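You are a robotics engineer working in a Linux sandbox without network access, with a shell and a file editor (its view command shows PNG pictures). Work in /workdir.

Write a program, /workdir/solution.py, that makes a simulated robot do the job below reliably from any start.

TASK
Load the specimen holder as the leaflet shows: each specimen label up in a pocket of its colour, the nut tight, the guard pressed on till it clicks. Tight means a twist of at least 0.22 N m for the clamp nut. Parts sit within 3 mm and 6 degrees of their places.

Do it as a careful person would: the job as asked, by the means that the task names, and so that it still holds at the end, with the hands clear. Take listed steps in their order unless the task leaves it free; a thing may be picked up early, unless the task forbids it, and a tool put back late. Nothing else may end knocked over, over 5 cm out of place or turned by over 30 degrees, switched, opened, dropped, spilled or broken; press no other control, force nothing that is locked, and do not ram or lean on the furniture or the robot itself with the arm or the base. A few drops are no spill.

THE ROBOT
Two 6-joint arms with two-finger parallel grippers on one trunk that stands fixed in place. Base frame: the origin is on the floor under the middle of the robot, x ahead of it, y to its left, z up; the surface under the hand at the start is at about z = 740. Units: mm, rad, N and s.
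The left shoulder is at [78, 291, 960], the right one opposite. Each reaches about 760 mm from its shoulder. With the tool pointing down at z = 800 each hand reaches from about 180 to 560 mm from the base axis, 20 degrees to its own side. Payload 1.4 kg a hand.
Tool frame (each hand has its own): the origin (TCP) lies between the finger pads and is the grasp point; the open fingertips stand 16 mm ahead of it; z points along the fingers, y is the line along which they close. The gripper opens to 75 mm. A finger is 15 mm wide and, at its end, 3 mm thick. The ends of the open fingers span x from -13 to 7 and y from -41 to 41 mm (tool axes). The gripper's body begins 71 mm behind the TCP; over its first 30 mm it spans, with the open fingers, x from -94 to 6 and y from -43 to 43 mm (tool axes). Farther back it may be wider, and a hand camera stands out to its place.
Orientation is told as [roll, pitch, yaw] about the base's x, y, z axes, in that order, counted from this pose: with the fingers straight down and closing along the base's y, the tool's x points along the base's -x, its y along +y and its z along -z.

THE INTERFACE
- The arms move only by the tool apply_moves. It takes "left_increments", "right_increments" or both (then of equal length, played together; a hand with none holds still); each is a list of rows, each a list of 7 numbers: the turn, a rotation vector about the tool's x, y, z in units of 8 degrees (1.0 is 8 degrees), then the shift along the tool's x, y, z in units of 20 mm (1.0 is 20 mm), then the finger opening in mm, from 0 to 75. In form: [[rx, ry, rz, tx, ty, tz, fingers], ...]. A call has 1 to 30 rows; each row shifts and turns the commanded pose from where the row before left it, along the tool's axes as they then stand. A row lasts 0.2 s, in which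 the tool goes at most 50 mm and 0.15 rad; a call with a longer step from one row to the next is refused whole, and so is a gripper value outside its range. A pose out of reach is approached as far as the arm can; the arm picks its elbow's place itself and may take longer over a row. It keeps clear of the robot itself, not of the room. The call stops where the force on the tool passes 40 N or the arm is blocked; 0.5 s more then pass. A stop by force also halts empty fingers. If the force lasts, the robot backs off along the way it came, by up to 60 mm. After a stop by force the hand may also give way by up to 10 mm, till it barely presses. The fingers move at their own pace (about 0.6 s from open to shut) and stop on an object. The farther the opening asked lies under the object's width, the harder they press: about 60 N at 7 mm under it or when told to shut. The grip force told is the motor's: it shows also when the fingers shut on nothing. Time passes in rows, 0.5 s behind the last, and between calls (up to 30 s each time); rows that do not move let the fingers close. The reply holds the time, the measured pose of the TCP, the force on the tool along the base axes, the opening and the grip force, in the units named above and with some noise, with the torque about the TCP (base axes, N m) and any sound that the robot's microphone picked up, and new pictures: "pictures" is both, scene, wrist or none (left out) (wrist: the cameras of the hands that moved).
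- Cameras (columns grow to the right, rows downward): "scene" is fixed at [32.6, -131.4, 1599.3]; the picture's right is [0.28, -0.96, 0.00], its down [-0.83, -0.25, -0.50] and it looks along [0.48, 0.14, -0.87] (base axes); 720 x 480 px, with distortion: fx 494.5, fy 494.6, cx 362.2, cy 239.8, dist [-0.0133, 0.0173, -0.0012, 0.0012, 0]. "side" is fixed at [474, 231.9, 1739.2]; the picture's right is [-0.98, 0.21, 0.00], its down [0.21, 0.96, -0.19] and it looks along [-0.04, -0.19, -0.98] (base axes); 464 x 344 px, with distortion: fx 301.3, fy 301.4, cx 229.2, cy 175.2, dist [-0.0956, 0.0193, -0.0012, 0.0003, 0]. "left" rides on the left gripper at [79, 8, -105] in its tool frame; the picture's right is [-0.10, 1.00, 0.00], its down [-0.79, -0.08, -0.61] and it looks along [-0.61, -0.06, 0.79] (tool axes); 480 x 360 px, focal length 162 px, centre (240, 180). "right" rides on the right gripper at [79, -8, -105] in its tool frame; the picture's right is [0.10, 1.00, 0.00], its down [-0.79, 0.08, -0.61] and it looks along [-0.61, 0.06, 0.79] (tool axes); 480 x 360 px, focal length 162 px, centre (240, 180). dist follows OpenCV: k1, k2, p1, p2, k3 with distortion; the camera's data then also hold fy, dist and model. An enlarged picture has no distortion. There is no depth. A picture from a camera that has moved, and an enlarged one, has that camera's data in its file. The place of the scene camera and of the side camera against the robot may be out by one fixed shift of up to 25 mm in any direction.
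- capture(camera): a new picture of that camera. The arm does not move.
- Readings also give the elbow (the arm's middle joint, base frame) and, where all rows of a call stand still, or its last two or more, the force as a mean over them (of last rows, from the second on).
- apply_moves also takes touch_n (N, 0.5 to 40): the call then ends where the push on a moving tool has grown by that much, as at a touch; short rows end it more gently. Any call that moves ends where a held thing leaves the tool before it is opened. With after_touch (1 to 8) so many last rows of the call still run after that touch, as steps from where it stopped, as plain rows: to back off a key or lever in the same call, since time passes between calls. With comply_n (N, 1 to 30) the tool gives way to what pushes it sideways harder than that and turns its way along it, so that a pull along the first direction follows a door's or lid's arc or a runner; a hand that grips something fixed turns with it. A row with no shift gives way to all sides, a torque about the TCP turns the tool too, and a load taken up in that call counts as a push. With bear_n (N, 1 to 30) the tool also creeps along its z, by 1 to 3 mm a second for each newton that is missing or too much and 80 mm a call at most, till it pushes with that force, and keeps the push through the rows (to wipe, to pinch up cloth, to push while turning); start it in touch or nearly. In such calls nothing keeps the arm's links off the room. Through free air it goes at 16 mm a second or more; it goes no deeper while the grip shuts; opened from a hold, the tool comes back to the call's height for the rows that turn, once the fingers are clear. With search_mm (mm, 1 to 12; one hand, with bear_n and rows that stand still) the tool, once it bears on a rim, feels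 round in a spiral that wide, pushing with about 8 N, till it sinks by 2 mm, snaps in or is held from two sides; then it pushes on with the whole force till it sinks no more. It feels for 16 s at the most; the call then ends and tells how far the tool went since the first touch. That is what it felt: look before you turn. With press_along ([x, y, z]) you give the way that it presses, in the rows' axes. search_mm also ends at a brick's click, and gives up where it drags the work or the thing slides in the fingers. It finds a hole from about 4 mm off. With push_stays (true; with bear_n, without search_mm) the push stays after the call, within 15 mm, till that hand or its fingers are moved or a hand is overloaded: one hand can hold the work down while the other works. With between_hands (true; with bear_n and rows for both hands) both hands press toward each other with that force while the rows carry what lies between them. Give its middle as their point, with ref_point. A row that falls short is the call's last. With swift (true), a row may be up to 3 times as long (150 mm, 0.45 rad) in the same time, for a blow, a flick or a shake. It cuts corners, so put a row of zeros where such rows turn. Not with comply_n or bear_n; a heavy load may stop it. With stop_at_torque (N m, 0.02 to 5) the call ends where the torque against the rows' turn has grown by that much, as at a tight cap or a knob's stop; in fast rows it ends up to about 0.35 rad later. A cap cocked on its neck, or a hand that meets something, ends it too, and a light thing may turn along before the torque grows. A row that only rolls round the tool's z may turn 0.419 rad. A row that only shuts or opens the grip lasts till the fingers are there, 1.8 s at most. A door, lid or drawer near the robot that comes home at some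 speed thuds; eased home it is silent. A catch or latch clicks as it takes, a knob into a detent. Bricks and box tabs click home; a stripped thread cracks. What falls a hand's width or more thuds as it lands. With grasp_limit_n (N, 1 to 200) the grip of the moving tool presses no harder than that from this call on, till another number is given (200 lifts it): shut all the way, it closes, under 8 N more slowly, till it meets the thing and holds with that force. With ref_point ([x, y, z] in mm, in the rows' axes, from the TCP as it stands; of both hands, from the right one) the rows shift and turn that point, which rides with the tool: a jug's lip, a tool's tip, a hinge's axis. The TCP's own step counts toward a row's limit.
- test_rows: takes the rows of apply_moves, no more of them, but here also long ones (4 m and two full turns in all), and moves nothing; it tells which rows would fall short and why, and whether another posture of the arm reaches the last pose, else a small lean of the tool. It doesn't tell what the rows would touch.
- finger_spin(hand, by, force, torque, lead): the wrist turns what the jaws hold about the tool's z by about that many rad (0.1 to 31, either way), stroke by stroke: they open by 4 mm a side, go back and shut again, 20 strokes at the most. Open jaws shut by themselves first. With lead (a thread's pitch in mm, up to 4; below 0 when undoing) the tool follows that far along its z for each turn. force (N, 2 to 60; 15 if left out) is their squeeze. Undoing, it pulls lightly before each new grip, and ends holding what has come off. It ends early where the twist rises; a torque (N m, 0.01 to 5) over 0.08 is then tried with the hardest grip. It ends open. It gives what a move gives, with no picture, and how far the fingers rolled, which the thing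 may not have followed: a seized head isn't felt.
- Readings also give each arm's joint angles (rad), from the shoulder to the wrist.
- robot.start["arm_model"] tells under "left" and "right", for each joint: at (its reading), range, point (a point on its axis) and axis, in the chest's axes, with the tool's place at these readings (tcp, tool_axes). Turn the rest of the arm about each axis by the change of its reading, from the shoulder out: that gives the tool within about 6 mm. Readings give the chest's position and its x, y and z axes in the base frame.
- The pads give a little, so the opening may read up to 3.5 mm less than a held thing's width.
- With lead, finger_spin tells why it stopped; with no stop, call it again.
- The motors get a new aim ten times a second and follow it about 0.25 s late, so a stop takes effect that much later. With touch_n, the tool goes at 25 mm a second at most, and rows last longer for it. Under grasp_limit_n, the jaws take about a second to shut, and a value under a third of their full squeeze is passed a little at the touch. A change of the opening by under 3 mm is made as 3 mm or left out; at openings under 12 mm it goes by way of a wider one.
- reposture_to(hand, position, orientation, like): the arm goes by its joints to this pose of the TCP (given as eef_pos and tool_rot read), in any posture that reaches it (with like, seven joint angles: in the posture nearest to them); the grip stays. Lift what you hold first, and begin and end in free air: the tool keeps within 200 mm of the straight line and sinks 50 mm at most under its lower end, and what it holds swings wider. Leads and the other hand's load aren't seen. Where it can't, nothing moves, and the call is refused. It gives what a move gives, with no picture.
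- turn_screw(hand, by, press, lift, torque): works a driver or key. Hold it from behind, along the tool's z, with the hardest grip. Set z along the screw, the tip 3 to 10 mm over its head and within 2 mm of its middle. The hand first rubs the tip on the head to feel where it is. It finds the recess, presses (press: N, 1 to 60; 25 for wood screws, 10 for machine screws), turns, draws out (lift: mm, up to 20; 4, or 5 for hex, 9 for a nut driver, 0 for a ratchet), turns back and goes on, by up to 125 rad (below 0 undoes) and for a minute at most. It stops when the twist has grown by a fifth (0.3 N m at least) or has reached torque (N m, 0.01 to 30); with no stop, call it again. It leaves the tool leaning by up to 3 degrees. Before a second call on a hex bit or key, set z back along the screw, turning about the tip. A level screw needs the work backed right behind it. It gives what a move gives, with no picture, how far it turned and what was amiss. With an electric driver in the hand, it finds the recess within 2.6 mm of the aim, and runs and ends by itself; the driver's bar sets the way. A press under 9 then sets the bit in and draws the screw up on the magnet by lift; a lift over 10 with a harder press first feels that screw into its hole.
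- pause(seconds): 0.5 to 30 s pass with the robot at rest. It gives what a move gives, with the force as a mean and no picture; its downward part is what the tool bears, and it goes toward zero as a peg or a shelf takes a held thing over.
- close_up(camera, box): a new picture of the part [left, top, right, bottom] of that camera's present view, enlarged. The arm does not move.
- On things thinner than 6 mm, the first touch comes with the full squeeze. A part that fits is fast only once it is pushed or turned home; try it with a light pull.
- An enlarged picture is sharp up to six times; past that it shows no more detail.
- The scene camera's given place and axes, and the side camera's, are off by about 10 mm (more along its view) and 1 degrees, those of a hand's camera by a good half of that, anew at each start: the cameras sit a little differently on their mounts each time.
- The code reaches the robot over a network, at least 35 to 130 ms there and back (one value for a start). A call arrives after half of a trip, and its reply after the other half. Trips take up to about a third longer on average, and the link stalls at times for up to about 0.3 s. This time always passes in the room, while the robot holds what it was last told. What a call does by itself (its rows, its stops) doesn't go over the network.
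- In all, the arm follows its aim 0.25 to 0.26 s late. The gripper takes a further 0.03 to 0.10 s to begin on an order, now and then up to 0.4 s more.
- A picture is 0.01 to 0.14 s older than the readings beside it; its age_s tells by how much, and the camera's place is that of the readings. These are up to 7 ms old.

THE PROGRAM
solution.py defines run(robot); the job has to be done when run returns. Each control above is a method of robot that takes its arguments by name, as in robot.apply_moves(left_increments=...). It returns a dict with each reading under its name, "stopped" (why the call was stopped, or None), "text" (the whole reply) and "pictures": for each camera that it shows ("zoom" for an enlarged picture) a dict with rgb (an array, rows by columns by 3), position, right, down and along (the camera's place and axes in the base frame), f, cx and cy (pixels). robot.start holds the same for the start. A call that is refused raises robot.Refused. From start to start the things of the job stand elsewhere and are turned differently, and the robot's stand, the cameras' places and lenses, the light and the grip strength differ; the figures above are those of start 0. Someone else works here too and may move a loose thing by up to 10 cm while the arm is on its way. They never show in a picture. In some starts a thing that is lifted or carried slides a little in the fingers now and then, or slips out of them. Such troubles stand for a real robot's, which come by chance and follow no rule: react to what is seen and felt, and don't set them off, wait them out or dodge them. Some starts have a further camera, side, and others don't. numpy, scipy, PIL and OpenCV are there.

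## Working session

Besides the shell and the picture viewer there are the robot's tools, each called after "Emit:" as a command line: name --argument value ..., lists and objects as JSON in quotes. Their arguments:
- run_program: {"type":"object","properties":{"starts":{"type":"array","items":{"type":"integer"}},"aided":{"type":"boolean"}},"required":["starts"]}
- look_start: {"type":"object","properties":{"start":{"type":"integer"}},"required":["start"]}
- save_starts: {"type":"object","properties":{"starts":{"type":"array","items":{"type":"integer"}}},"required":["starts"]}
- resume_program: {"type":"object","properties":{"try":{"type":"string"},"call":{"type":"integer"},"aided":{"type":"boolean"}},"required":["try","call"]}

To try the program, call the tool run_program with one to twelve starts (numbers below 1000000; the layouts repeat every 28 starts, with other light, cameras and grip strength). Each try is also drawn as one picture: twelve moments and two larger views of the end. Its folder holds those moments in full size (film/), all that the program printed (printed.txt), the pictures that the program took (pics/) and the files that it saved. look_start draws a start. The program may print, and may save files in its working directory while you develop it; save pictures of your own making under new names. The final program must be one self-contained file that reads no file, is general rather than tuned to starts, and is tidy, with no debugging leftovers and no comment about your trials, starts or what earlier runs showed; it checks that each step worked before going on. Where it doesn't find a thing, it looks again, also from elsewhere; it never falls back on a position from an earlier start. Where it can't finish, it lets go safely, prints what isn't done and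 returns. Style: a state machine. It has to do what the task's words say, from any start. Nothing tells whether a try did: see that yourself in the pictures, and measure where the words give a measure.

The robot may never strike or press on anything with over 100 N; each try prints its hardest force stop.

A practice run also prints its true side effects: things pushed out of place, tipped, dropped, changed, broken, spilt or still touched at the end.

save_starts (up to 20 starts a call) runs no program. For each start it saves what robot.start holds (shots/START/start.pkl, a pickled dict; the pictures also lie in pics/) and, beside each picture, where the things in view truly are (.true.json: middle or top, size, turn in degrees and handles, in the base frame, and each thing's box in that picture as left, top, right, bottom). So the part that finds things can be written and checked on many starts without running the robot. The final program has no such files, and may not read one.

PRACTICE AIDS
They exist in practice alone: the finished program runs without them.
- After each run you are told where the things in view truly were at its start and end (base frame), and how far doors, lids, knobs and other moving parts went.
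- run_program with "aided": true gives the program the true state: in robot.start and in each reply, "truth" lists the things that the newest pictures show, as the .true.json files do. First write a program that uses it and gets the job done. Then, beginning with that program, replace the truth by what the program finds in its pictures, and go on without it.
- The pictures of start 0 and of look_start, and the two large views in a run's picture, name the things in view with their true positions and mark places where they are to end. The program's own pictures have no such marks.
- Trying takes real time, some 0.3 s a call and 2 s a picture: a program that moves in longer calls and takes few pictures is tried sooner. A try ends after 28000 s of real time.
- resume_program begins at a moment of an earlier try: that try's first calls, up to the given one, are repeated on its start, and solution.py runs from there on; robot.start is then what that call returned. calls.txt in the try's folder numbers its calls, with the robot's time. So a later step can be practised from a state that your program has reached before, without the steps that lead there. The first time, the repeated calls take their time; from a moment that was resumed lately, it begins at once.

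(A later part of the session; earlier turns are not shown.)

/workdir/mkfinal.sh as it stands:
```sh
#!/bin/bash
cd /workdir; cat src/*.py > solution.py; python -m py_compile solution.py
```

View /workdir/runs/040_start57/film.png

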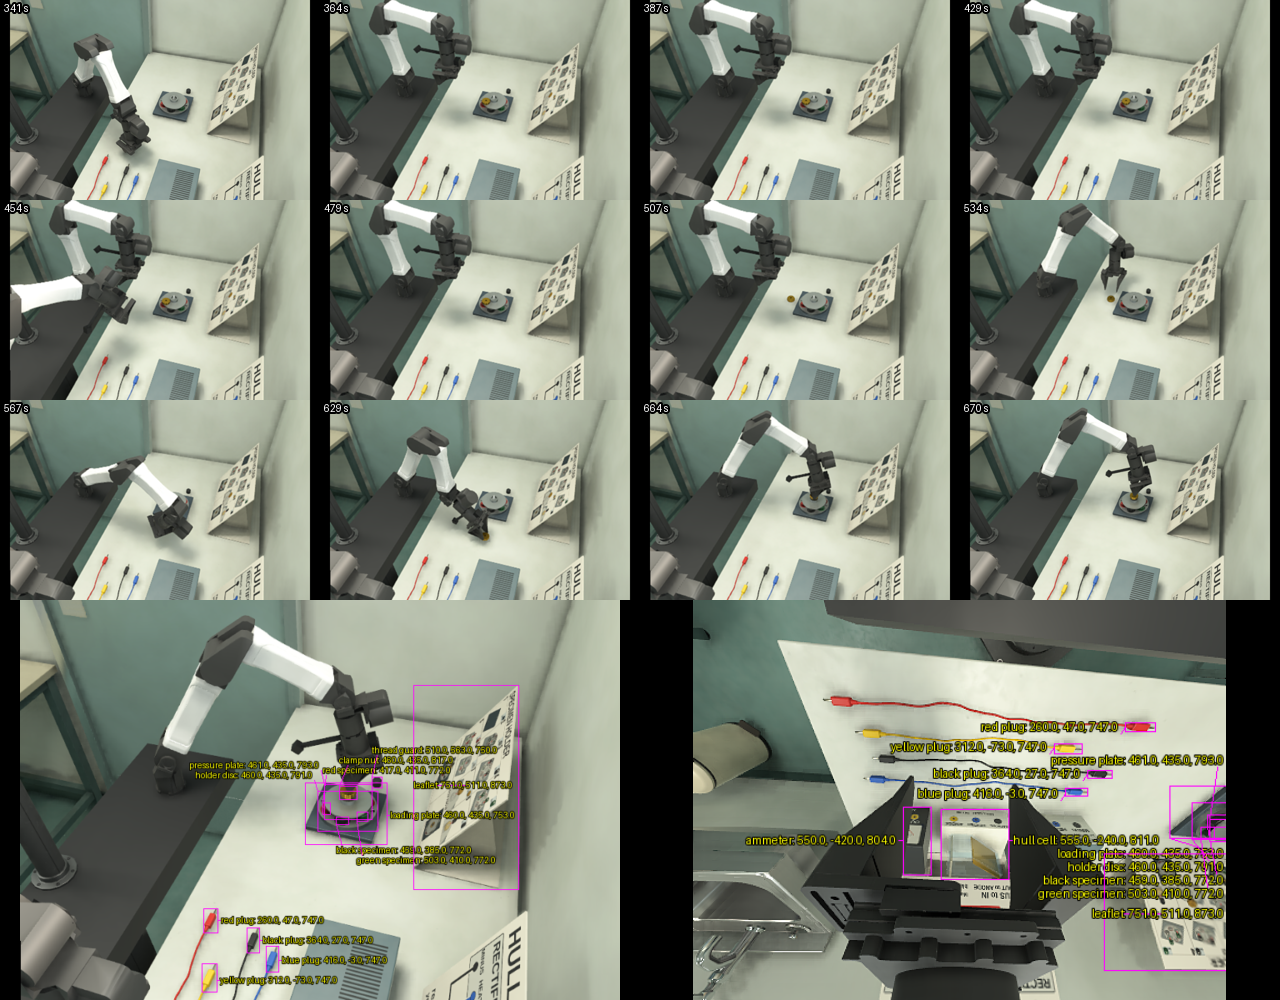

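```bash
cd /workdir && awk 'length>120 {print FILENAME": "FNR}' src/*.py; ./mkfinal.sh && cp solution.py dev/final_v2.py && rm -rf dev/src_v40 && cp -r src dev/src_v40 && md5sum solution.py && wc -l solution.py && grep -n "open(\|pickle\|print(" solution.py; sed -n 1,40p solution.py
```

```text
f762ce6ef88c5ef93f00dc59c9137d8c  solution.py
2120 solution.py
1834:                print("Trouble:", trouble)
1840:        print("Not done: " + ", ".join(left) if left else "The holder is loaded.")
1900:            print("Cannot find:", ", ".join(self.world.missing()))
1926:            print(f"The {self.part.name} is out of reach.")
2067:            print("The nut does not get tight.")
"""Loads the specimen holder: disc, six specimens, pressure plate, clamp nut and thread guard, in the leaflet's order.

The parts are found by fitting their outlines to the pictures. One Kalman filter holds their poses together with the
errors of the arms and the cameras, so that every look also improves the aim. A part is brought over its seat by sight
and goes in by feel. The state machine that does the job is the class Job, at the end of the file.
"""

from collections import namedtuple
from itertools import product

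import cv2
import numpy as np
from scipy.optimize import linear_sum_assignment
from scipy.spatial.transform import Rotation

# ----------------------------------------------------------------------------
# Geometry helpers (mm, rad; poses are 4 x 4 matrices)
# ----------------------------------------------------------------------------

UP = np.array([0.0, 0.0, 1.0])
POINTING_DOWN = np.diag([-1.0, 1.0, -1.0])
rad = np.radians
norm = np.linalg.norm


def rotm(vector):
    return cv2.Rodrigues(np.asarray(vector, float))[0]


def rotv(matrix):
    return Rotation.from_matrix(matrix).as_rotvec()


def pose(rotation=None, position=None):
    T = np.eye(4)
    if rotation is not None:
        T[:3, :3] = rotation
    if position is not None:
        T[:3, 3] = position
    return T
```

Emit:
run_program --starts '[24,25,26,27]'

```text
start 24: the program ran to its end; ended at 1001 s after 509 calls; force stops 0; side effects: none; picture: runs/041_start24/film.png
truly, at the start (base frame, mm): loading plate middle [593.0, 27.0, 753.0], turned -134.0 degrees; holder disc middle [773.0, 183.0, 774.0], turned -38.0 degrees; black specimen middle [570.0, 221.0, 752.0], turned 118.0 degrees; green specimen middle [335.0, 15.0, 752.0], turned -176.0 degrees; red specimen middle [512.0, -303.0, 752.0], turned 171.0 degrees; black specimen middle [365.0, -164.0, 752.0], turned -166.0 degrees; green specimen middle [390.0, -65.0, 752.0], turned -79.0 degrees; red specimen middle [470.0, 83.0, 752.0], turned -121.0 degrees; pressure plate middle [663.0, 336.0, 749.0], turned 62.0 degrees; clamp nut middle [611.0, -146.0, 747.0], turned 20.0 degrees; thread guard middle [305.0, -80.0, 750.0], turned -81.0 degrees; black plug middle [241.0, -203.0, 747.0], turned 45.0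 degrees; red plug middle [182.0, -115.0, 747.0], turned 45.0 degrees; blue plug middle [257.0, -261.0, 747.0], turned 45.0 degrees; rectifier middle [346.0, -396.0, 791.0], turned -135.0 degrees
truly, at the end (base frame, mm): loading plate middle [593.0, 27.0, 753.0], turned -134.0 degrees; holder disc middle [592.0, 27.0, 791.0], turned -134.0 degrees; black specimen middle [628.0, 63.0, 772.0], turned 62.0 degrees; green specimen middle [579.0, 75.0, 772.0], turned -111.0 degrees; red specimen middle [642.0, 15.0, 772.0], turned -114.0 degrees; black specimen middle [558.0, -8.0, 772.0], turned -62.0 degrees; green specimen middle [606.0, -21.0, 772.0], turned -55.0 degrees; red specimen middle [544.0, 39.0, 772.0], turned -117.0 degrees; pressure plate middle [593.0, 27.0, 793.0], turned 15.0 degrees; clamp nut middle [592.0, 27.0, 810.0], turned 20.0 degrees; thread guard middle [592.0, 27.0, 829.0], turned -45.0 degrees; rectifier middle [346.0, -396.0, 791.0], turned -135.0 degrees; blue plug middle [257.0, -261.0, 747.0], turned 45.0 degrees; black plug middle [241.0, -203.0, 747.0], turned 45.0 degrees; red plug middle [182.0, -115.0, 747.0], turned 45.0 degrees; hull cell middle [187.0, -527.0, 811.0], turned -135.0 degrees
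Trouble: the guard does not go in
The holder is loaded.

start 25: the program ran to its end; ended at 957 s after 449 calls; force stops 0; side effects: none; picture: runs/041_start25/film.png
truly, at the start (base frame, mm): loading plate middle [552.0, -46.0, 753.0], turned -145.0 degrees; holder disc middle [719.0, 144.0, 774.0], turned -123.0 degrees; black specimen middle [452.0, -141.0, 752.0], turned 30.0 degrees; green specimen middle [539.0, -329.0, 752.0], turned 138.0 degrees; red specimen middle [272.0, -15.0, 752.0], turned 5.0 degrees; black specimen middle [407.0, -191.0, 752.0], turned 49.0 degrees; green specimen middle [376.0, 47.0, 752.0], turned -156.0 degrees; red specimen middle [283.0, -189.0, 752.0], turned -144.0 degrees; pressure plate middle [499.0, 205.0, 749.0], turned -10.0 degrees; clamp nut middle [370.0, -124.0, 747.0], turned -105.0 degrees; thread guard middle [317.0, 83.0, 750.0], turned -140.0 degrees; black plug middle [206.0, -238.0, 747.0], turned 45.0 degrees; red plug middle [146.0, -151.0, 747.0], turned 45.0 degrees; blue plug middle [221.0, -296.0, 747.0], turned 45.0 degrees; rectifier middle [311.0, -431.0, 791.0], turned -135.0 degrees
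truly, at the end (base frame, mm): loading plate middle [552.0, -46.0, 753.0], turned -145.0 degrees; holder disc middle [552.0, -47.0, 791.0], turned -146.0 degrees; black specimen middle [594.0, -18.0, 772.0], turned 45.0 degrees; green specimen middle [556.0, -96.0, 772.0], turned -97.0 degrees; red specimen middle [508.0, -25.0, 772.0], turned -80.0 degrees; black specimen middle [511.0, -74.0, 772.0], turned 63.0 degrees; green specimen middle [549.0, 4.0, 772.0], turned 159.0 degrees; red specimen middle [597.0, -69.0, 772.0], turned 171.0 degrees; pressure plate middle [552.0, -46.0, 793.0], turned -71.0 degrees; clamp nut middle [552.0, -47.0, 810.0], turned -106.0 degrees; thread guard middle [552.0, -47.0, 829.0], turned -175.0 degrees; blue plug middle [221.0, -296.0, 747.0], turned 45.0 degrees; rectifier middle [311.0, -431.0, 791.0], turned -135.0 degrees; black plug middle [206.0, -238.0, 747.0], turned 45.0 degrees; red plug middle [146.0, -151.0, 747.0], turned 45.0 degrees; hull cell middle [152.0, -562.0, 811.0], turned -135.0 degrees
Trouble: the disc does not go in
Trouble: the pressure plate does not go home
Trouble: the fingers do not come round the nut
The holder is loaded.

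start 26: the program ran to its end; ended at 781 s after 387 calls; force stops 0; side effects: none; picture: runs/041_start26/film.png
truly, at the start (base frame, mm): loading plate middle [502.0, 88.0, 753.0], turned -92.0 degrees; holder disc middle [403.0, 359.0, 774.0], turned -14.0 degrees; black specimen middle [361.0, -213.0, 752.0], turned 51.0 degrees; green specimen middle [563.0, -207.0, 752.0], turned 7.0 degrees; red specimen middle [645.0, 91.0, 752.0], turned -58.0 degrees; black specimen middle [405.0, -113.0, 752.0], turned 96.0 degrees; green specimen middle [350.0, -35.0, 752.0], turned -50.0 degrees; red specimen middle [517.0, -37.0, 752.0], turned 21.0 degrees; pressure plate middle [289.0, 172.0, 749.0], turned -106.0 degrees; clamp nut middle [300.0, -105.0, 747.0], turned -33.0 degrees; thread guard middle [641.0, 157.0, 750.0], turned 123.0 degrees; yellow plug middle [362.0, -423.0, 747.0], turned 90.0 degrees; red plug middle [310.0, -303.0, 747.0], turned 90.0 degrees; black plug middle [414.0, -323.0, 747.0], turned 90.0 degrees; blue plug middle [466.0, -353.0, 747.0], turned 90.0 degrees; rectifier middle [625.0, -385.0, 791.0], turned -90.0 degrees
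truly, at the end (base frame, mm): loading plate middle [502.0, 88.0, 753.0], turned -92.0 degrees; holder disc middle [502.0, 88.0, 791.0], turned -93.0 degrees; black specimen middle [505.0, 137.0, 772.0], turned 107.0 degrees; green specimen middle [544.0, 60.0, 772.0], turned 115.0 degrees; red specimen middle [457.0, 65.0, 772.0], turned -39.0 degrees; black specimen middle [499.0, 38.0, 772.0], turned 73.0 degrees; green specimen middle [461.0, 115.0, 772.0], turned -32.0 degrees; red specimen middle [547.0, 110.0, 772.0], turned 82.0 degrees; pressure plate middle [502.0, 88.0, 793.0], turned -97.0 degrees; clamp nut middle [502.0, 88.0, 810.0], turned -89.0 degrees; thread guard middle [502.0, 88.0, 829.0], turned 102.0 degrees; red plug middle [310.0, -303.0, 747.0], turned 90.0 degrees; yellow plug middle [362.0, -423.0, 747.0], turned 90.0 degrees; black plug middle [414.0, -323.0, 747.0], turned 90.0 degrees; blue plug middle [466.0, -353.0, 747.0], turned 90.0 degrees; rectifier middle [625.0, -385.0, 791.0], turned -90.0 degrees
The holder is loaded.

start 27: the program ran to its end; ended at 776 s after 367 calls; force stops 0; side effects: none; picture: runs/041_start27/film.png
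truly, at the start (base frame, mm): loading plate middle [481.0, 46.0, 753.0], turned -89.0 degrees; holder disc middle [560.0, 274.0, 774.0], turned -112.0 degrees; black specimen middle [656.0, -189.0, 752.0], turned 137.0 degrees; green specimen middle [498.0, -210.0, 752.0], turned 124.0 degrees; red specimen middle [327.0, -43.0, 752.0], turned -117.0 degrees; black specimen middle [622.0, 46.0, 752.0], turned 125.0 degrees; green specimen middle [320.0, -210.0, 752.0], turned -152.0 degrees; red specimen middle [637.0, 115.0, 752.0], turned 131.0 degrees; pressure plate middle [331.0, 281.0, 749.0], turned -64.0 degrees; clamp nut middle [447.0, -116.0, 747.0], turned 18.0 degrees; thread guard middle [526.0, -107.0, 750.0], turned 5.0 degrees; red plug middle [310.0, -303.0, 747.0], turned 90.0 degrees; black plug middle [414.0, -323.0, 747.0], turned 90.0 degrees; blue plug middle [466.0, -353.0, 747.0], turned 90.0 degrees; yellow plug middle [362.0, -423.0, 747.0], turned 90.0 degrees
truly, at the end (base frame, mm): loading plate middle [481.0, 46.0, 753.0], turned -89.0 degrees; holder disc middle [482.0, 46.0, 791.0], turned -90.0 degrees; black specimen middle [482.0, -4.0, 772.0], turned -152.0 degrees; green specimen middle [438.0, 70.0, 772.0], turned -148.0 degrees; red specimen middle [524.0, 71.0, 772.0], turned -67.0 degrees; black specimen middle [482.0, 95.0, 772.0], turned 114.0 degrees; green specimen middle [525.0, 22.0, 772.0], turned -76.0 degrees; red specimen middle [439.0, 21.0, 772.0], turned 151.0 degrees; pressure plate middle [481.0, 46.0, 793.0], turned -115.0 degrees; clamp nut middle [482.0, 46.0, 810.0], turned -13.0 degrees; thread guard middle [482.0, 46.0, 829.0], turned 26.0 degrees; red plug middle [310.0, -303.0, 747.0],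 turned 90.0 degrees; black plug middle [414.0, -323.0, 747.0], turned 90.0 degrees; yellow plug middle [362.0, -423.0, 747.0], turned 90.0 degrees; blue plug middle [466.0, -353.0, 747.0], turned 90.0 degrees; rectifier middle [625.0, -385.0, 791.0], turned -90.0 degrees
The holder is loaded.
```

View /workdir/runs/041_start25/film.png

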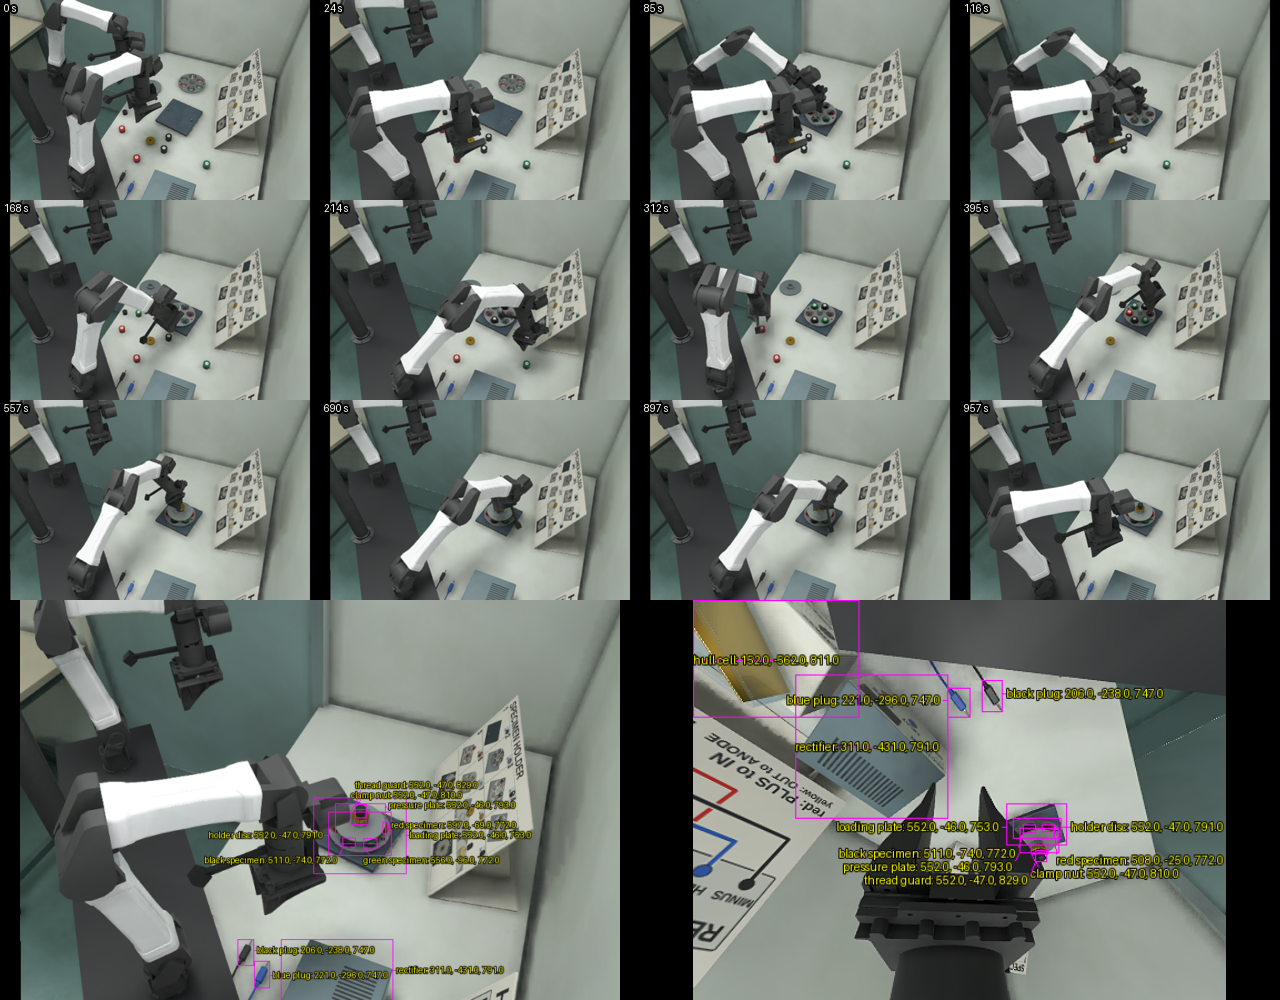

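```bash
cd /workdir && ls runs/041_start25 | head; for s in 24 25 26 27; do echo == $s; cat runs/041_start$s/printed.txt; done; head -5 runs/041_start25/calls.txt; tail -60 runs/041_start25/calls.txt | cut -c1-200
```

```text
calls.txt
film
film.png
pics
printed.txt
solution.py
== 24
Trouble: the guard does not go in
The holder is loaded.
== 25
Trouble: the disc does not go in
Trouble: the pressure plate does not go home
Trouble: the fingers do not come round the nut
The holder is loaded.
== 26
The holder is loaded.
== 27
The holder is loaded.
1 0.9 s reposture_to
2 1.8 s reposture_to
3 5.0 s apply_moves
4 8.3 s apply_moves
5 8.4 s capture
390 851.1 s apply_moves
391 852.6 s apply_moves
392 858.7 s apply_moves
393 859.7 s apply_moves
394 861.2 s apply_moves
395 862.1 s reposture_to
396 867.1 s apply_moves
397 867.2 s close_up
398 868.9 s apply_moves
399 870.9 s apply_moves
400 872.4 s apply_moves
401 873.8 s apply_moves
402 875.3 s apply_moves
403 876.7 s apply_moves
404 878.1 s apply_moves
405 879.7 s apply_moves
406 881.1 s apply_moves
407 882.5 s apply_moves
408 883.6 s apply_moves
409 885.1 s apply_moves
410 885.9 s reposture_to
411 891.0 s apply_moves
412 891.1 s close_up
413 893.4 s apply_moves
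414 895.0 s apply_moves
415 896.6 s apply_moves
416 898.1 s apply_moves
417 899.5 s apply_moves
418 901.1 s apply_moves
419 902.7 s apply_moves
420 904.2 s apply_moves
421 905.6 s apply_moves
422 907.0 s apply_moves
423 908.5 s apply_moves
424 909.5 s apply_moves
425 911.0 s apply_moves
426 911.8 s reposture_to
427 914.0 s apply_moves
428 914.2 s close_up
429 922.9 s apply_moves
430 923.1 s close_up
431 925.6 s apply_moves
432 925.8 s close_up
433 928.1 s apply_moves
434 929.1 s apply_moves
435 933.9 s apply_moves
436 934.0 s close_up
437 936.2 s apply_moves
438 936.4 s close_up
439 938.6 s apply_moves
440 941.0 s apply_moves
441 942.7 s apply_moves
442 944.3 s apply_moves
443 946.0 s apply_moves
444 947.4 s apply_moves
445 948.8 s apply_moves
446 949.6 s reposture_to
447 952.0 s apply_moves
448 952.1 s close_up
449 957.0 s apply_moves
```

Emit:
run_program --starts '[1008,1009,1010,1011,1012,1013]'

```text
start 1008: the program ran to its end; ended at 947 s after 479 calls; force stops 0; side effects: none; picture: runs/042_start1008/film.png
truly, at the start (base frame, mm): loading plate middle [573.0, -61.0, 753.0], turned -127.0 degrees; holder disc middle [743.0, 151.0, 774.0], turned -124.0 degrees; black specimen middle [368.0, -256.0, 752.0], turned -120.0 degrees; green specimen middle [529.0, -286.0, 752.0], turned 58.0 degrees; red specimen middle [504.0, 122.0, 752.0], turned 43.0 degrees; black specimen middle [342.0, -158.0, 752.0], turned 136.0 degrees; green specimen middle [261.0, -76.0, 752.0], turned 118.0 degrees; red specimen middle [378.0, 16.0, 752.0], turned -1.0 degrees; pressure plate middle [584.0, 265.0, 749.0], turned 107.0 degrees; clamp nut middle [395.0, -131.0, 747.0], turned 135.0 degrees; thread guard middle [431.0, 154.0, 750.0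], turned -151.0 degrees; black plug middle [206.0, -238.0, 747.0], turned 45.0 degrees; red plug middle [146.0, -151.0, 747.0], turned 45.0 degrees; blue plug middle [221.0, -296.0, 747.0], turned 45.0 degrees; rectifier middle [311.0, -431.0, 791.0], turned -135.0 degrees
truly, at the end (base frame, mm): loading plate middle [573.0, -61.0, 753.0], turned -127.0 degrees; holder disc middle [573.0, -61.0, 791.0], turned -128.0 degrees; black specimen middle [543.0, -100.0, 772.0], turned -98.0 degrees; green specimen middle [592.0, -107.0, 772.0], turned 162.0 degrees; red specimen middle [623.0, -68.0, 772.0], turned -4.0 degrees; black specimen middle [604.0, -21.0, 772.0], turned 158.0 degrees; green specimen middle [554.0, -14.0, 772.0], turned 149.0 degrees; red specimen middle [523.0, -54.0, 772.0], turned -28.0 degrees; pressure plate middle [573.0, -60.0, 793.0], turned 48.0 degrees; clamp nut middle [573.0, -61.0, 810.0], turned 137.0 degrees; thread guard middle [573.0, -61.0, 829.0], turned -178.0 degrees; blue plug middle [221.0, -296.0, 747.0], turned 45.0 degrees; rectifier middle [311.0, -431.0, 791.0], turned -135.0 degrees; black plug middle [206.0, -238.0, 747.0], turned 45.0 degrees; red plug middle [146.0, -151.0, 747.0], turned 45.0 degrees; hull cell middle [152.0, -562.0, 811.0], turned -135.0 degrees
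The holder is loaded.

start 1009: the program ran to its end; ended at 687 s after 354 calls; force stops 0; side effects: none; picture: runs/042_start1009/film.png
truly, at the start (base frame, mm): loading plate middle [460.0, 435.0, 753.0], turned -91.0 degrees; holder disc middle [471.0, 747.0, 774.0], turned 125.0 degrees; black specimen middle [413.0, 226.0, 752.0], turned 28.0 degrees; green specimen middle [596.0, 399.0, 752.0], turned 168.0 degrees; red specimen middle [540.0, 286.0, 752.0], turned 108.0 degrees; black specimen middle [266.0, 380.0, 752.0], turned -161.0 degrees; green specimen middle [398.0, 98.0, 752.0], turned -92.0 degrees; red specimen middle [268.0, 259.0, 752.0], turned 60.0 degrees; pressure plate middle [268.0, 573.0, 749.0], turned 59.0 degrees; clamp nut middle [340.0, 132.0, 747.0], turned 93.0 degrees; thread guard middle [510.0, 563.0, 750.0], turned -37.0 degrees; red plug middle [260.0, 47.0, 747.0], turned 90.0 degrees; black plug middle [364.0, 27.0, 747.0], turned 90.0 degrees; yellow plug middle [312.0, -73.0, 747.0], turned 90.0 degrees; blue plug middle [416.0, -3.0, 747.0], turned 90.0 degrees; rectifier middle [575.0, -35.0, 791.0], turned -90.0 degrees
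truly, at the end (base frame, mm): loading plate middle [460.0, 435.0, 753.0], turned -91.0 degrees; holder disc middle [460.0, 435.0, 791.0], turned 88.0 degrees; black specimen middle [462.0, 485.0, 772.0], turned 85.0 degrees; green specimen middle [503.0, 409.0, 772.0], turned 177.0 degrees; red specimen middle [416.0, 412.0, 772.0], turned 158.0 degrees; black specimen middle [459.0, 385.0, 772.0], turned 147.0 degrees; green specimen middle [417.0, 461.0, 772.0], turned -53.0 degrees; red specimen middle [504.0, 459.0, 772.0], turned 138.0 degrees; pressure plate middle [461.0, 435.0, 793.0], turned 26.0 degrees; clamp nut middle [460.0, 435.0, 810.0], turned 105.0 degrees; thread guard middle [460.0, 435.0, 829.0], turned -47.0 degrees; yellow plug middle [312.0, -73.0, 747.0], turned 90.0 degrees; red plug middle [260.0, 47.0, 747.0], turned 90.0 degrees; hull cell middle [555.0, -240.0, 811.0], turned -90.0 degrees; ammeter middle [550.0, -420.0, 804.0], turned -90.0 degrees; black plug middle [364.0, 27.0, 747.0], turned 90.0 degrees
The holder is loaded.

start 1010: the program ran to its end; ended at 814 s after 401 calls; force stops 0; side effects: none; picture: runs/042_start1010/film.png
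truly, at the start (base frame, mm): loading plate middle [505.0, 70.0, 753.0], turned -90.0 degrees; holder disc middle [573.0, 286.0, 774.0], turned 4.0 degrees; black specimen middle [478.0, -125.0, 752.0], turned -124.0 degrees; green specimen middle [649.0, 151.0, 752.0], turned 168.0 degrees; red specimen middle [467.0, -273.0, 752.0], turned 89.0 degrees; black specimen middle [580.0, -180.0, 752.0], turned 42.0 degrees; green specimen middle [376.0, 25.0, 752.0], turned 98.0 degrees; red specimen middle [645.0, 54.0, 752.0], turned -100.0 degrees; pressure plate middle [400.0, 270.0, 749.0], turned -90.0 degrees; clamp nut middle [305.0, 12.0, 747.0], turned -13.0 degrees; thread guard middle [306.0, -192.0, 750.0], turned -91.0 degrees; yellow plug middle [362.0, -423.0, 747.0], turned 90.0 degrees; red plug middle [310.0, -303.0, 747.0], turned 90.0 degrees; black plug middle [414.0, -323.0, 747.0], turned 90.0 degrees; blue plug middle [466.0, -353.0, 747.0], turned 90.0 degrees; rectifier middle [625.0, -385.0, 791.0], turned -90.0 degrees
truly, at the end (base frame, mm): loading plate middle [505.0, 70.0, 753.0], turned -90.0 degrees; holder disc middle [505.0, 70.0, 791.0], turned -91.0 degrees; black specimen middle [505.0, 120.0, 772.0], turned -125.0 degrees; green specimen middle [547.0, 45.0, 772.0], turned 157.0 degrees; red specimen middle [461.0, 45.0, 772.0], turned -163.0 degrees; black specimen middle [504.0, 19.0, 772.0], turned 122.0 degrees; green specimen middle [461.0, 95.0, 772.0], turned 109.0 degrees; red specimen middle [548.0, 94.0, 772.0], turned -21.0 degrees; pressure plate middle [504.0, 69.0, 793.0], turned -131.0 degrees; clamp nut middle [505.0, 70.0, 810.0], turned -18.0 degrees; thread guard middle [505.0, 70.0, 829.0], turned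 -1.0 degrees; red plug middle [310.0, -303.0, 747.0], turned 90.0 degrees; black plug middle [414.0, -323.0, 747.0], turned 90.0 degrees; yellow plug middle [362.0, -423.0, 747.0], turned 90.0 degrees; blue plug middle [466.0, -353.0, 747.0], turned 90.0 degrees; rectifier middle [625.0, -385.0, 791.0], turned -90.0 degrees
Trouble: the red is not where it was
The holder is loaded.

start 1011: the program ran to its end; ended at 233 s after 84 calls; force stops 0; side effects: none; picture: runs/042_start1011/film.png
truly, at the start (base frame, mm): loading plate middle [607.0, -92.0, 753.0], turned 47.0 degrees; holder disc middle [792.0, 133.0, 774.0], turned -44.0 degrees; black specimen middle [351.0, -278.0, 752.0], turned -8.0 degrees; green specimen middle [444.0, -49.0, 752.0], turned -1.0 degrees; red specimen middle [530.0, -199.0, 752.0], turned -120.0 degrees; black specimen middle [463.0, -175.0, 752.0], turned -171.0 degrees; green specimen middle [263.0, -169.0, 752.0], turned -179.0 degrees; red specimen middle [359.0, -190.0, 752.0], turned 120.0 degrees; pressure plate middle [573.0, 154.0, 749.0], turned 146.0 degrees; clamp nut middle [425.0, 23.0, 747.0], turned 148.0 degrees; thread guard middle [363.0, -48.0, 750.0], turned 6.0 degrees; black plug middle [241.0, -274.0, 747.0], turned 45.0 degrees; blue plug middle [257.0, -332.0, 747.0], turned 45.0 degrees; red plug middle [182.0, -186.0, 747.0], turned 45.0 degrees; rectifier middle [346.0, -467.0, 791.0], turned -135.0 degrees; hull cell middle [187.0, -598.0, 811.0], turned -135.0 degrees
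truly, at the end (base frame, mm): loading plate middle [607.0, -92.0, 753.0], turned 47.0 degrees; holder disc middle [801.0, 68.0, 774.0], turned -42.0 degrees; black specimen middle [351.0, -278.0, 752.0], turned -8.0 degrees; green specimen middle [444.0, -49.0, 752.0], turned -1.0 degrees; red specimen middle [530.0, -199.0, 752.0], turned -120.0 degrees; black specimen middle [463.0, -175.0, 752.0], turned -171.0 degrees; green specimen middle [263.0, -169.0, 752.0], turned -179.0 degrees; red specimen middle [359.0, -190.0, 752.0], turned 120.0 degrees; pressure plate middle [573.0, 154.0, 749.0], turned 146.0 degrees; clamp nut middle [425.0, 23.0, 747.0], turned 148.0 degrees; thread guard middle [363.0, -48.0, 750.0], turned 6.0 degrees; black plug middle [241.0, -274.0, 747.0], turned 45.0 degrees; blue plug middle [257.0, -332.0, 747.0], turned 45.0 degrees; red plug middle [182.0, -186.0, 747.0], turned 45.0 degrees; rectifier middle [346.0, -467.0, 791.0], turned -135.0 degrees; hull cell middle [187.0, -598.0, 811.0], turned -135.0 degrees
Trouble: the disc is not where it was
The disc is out of reach.
Not done: disc, black, black, green, green, red, red, pressure plate, nut, guard, tightening the nut

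start 1012: the program ran to its end; ended at 947 s after 472 calls; force stops 0; side effects: none; picture: runs/042_start1012/film.png
truly, at the start (base frame, mm): loading plate middle [573.0, 34.0, 753.0], turned 88.0 degrees; holder disc middle [583.0, 280.0, 774.0], turned -117.0 degrees; black specimen middle [330.0, -224.0, 752.0], turned -33.0 degrees; green specimen middle [611.0, -113.0, 752.0], turned 87.0 degrees; red specimen middle [418.0, -98.0, 752.0], turned 77.0 degrees; black specimen middle [428.0, -272.0, 752.0], turned -21.0 degrees; green specimen middle [486.0, -171.0, 752.0], turned -135.0 degrees; red specimen middle [552.0, -268.0, 752.0], turned -103.0 degrees; pressure plate middle [377.0, 204.0, 749.0], turned 129.0 degrees; clamp nut middle [579.0, -168.0, 747.0], turned 101.0 degrees; thread guard middle [410.0, -36.0, 750.0], turned 111.0 degrees; red plug middle [360.0, -353.0, 747.0], turned 90.0 degrees; yellow plug middle [412.0, -473.0, 747.0], turned 90.0 degrees; black plug middle [464.0, -373.0, 747.0], turned 90.0 degrees; blue plug middle [516.0, -403.0, 747.0], turned 90.0 degrees
truly, at the end (base frame, mm): loading plate middle [573.0, 34.0, 753.0], turned 88.0 degrees; holder disc middle [572.0, 34.0, 791.0], turned -93.0 degrees; black specimen middle [575.0, 84.0, 772.0], turned 35.0 degrees; green specimen middle [531.0, 61.0, 772.0], turned 94.0 degrees; red specimen middle [528.0, 11.0, 772.0], turned 83.0 degrees; black specimen middle [570.0, -16.0, 772.0], turned 96.0 degrees; green specimen middle [615.0, 7.0, 772.0], turned -116.0 degrees; red specimen middle [617.0, 57.0, 772.0], turned -7.0 degrees; pressure plate middle [573.0, 34.0, 793.0], turned 55.0 degrees; clamp nut middle [572.0, 34.0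, 810.0], turned 93.0 degrees; thread guard middle [572.0, 34.0, 829.0], turned 129.0 degrees; red plug middle [360.0, -353.0, 747.0], turned 90.0 degrees; black plug middle [464.0, -373.0, 747.0], turned 90.0 degrees; yellow plug middle [412.0, -473.0, 747.0], turned 90.0 degrees
The holder is loaded.

start 1013: the program ran to its end; ended at 953 s after 490 calls; force stops 0; side effects: none; picture: runs/042_start1013/film.png
truly, at the start (base frame, mm): loading plate middle [561.0, 2.0, 753.0], turned -62.0 degrees; holder disc middle [626.0, 306.0, 774.0], turned -89.0 degrees; black specimen middle [477.0, 184.0, 752.0], turned -88.0 degrees; green specimen middle [623.0, -231.0, 752.0], turned 80.0 degrees; red specimen middle [371.0, -78.0, 752.0], turned 174.0 degrees; black specimen middle [380.0, 23.0, 752.0], turned 47.0 degrees; green specimen middle [586.0, -152.0, 752.0], turned -162.0 degrees; red specimen middle [342.0, 88.0, 752.0], turned -12.0 degrees; pressure plate middle [421.0, 345.0, 749.0], turned 177.0 degrees; clamp nut middle [402.0, 235.0, 747.0], turned -162.0 degrees; thread guard middle [443.0, -190.0, 750.0], turned -76.0 degrees; red plug middle [360.0, -353.0, 747.0], turned 90.0 degrees; black plug middle [464.0, -373.0, 747.0], turned 90.0 degrees; blue plug middle [516.0, -403.0, 747.0], turned 90.0 degrees; yellow plug middle [412.0, -473.0, 747.0], turned 90.0 degrees
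truly, at the end (base frame, mm): loading plate middle [561.0, 2.0, 753.0], turned -62.0 degrees; holder disc middle [561.0, 2.0, 791.0], turned -62.0 degrees; black specimen middle [584.0, -43.0, 772.0], turned -57.0 degrees; green specimen middle [611.0, -1.0, 772.0], turned 138.0 degrees; red specimen middle [535.0, -41.0, 772.0], turned -147.0 degrees; black specimen middle [538.0, 46.0, 772.0], turned 46.0 degrees; green specimen middle [512.0, 3.0, 772.0], turned -154.0 degrees; red specimen middle [588.0, 44.0, 772.0], turned 6.0 degrees; pressure plate middle [561.0, 2.0, 793.0], turned 95.0 degrees; clamp nut middle [561.0, 2.0, 810.0], turned 108.0 degrees; thread guard middle [561.0, 2.0, 829.0], turned -27.0 degrees; red plug middle [360.0, -353.0, 747.0], turned 90.0 degrees; black plug middle [464.0, -373.0, 747.0], turned 90.0 degrees; yellow plug middle [412.0, -473.0, 747.0], turned 90.0 degrees; blue plug middle [516.0, -403.0, 747.0], turned 90.0 degrees
Trouble: the right arm was stopped: stopped in row 7 (right hand): the held thing left the tool; the commanded pose is now the measured one
The holder is loaded.
```

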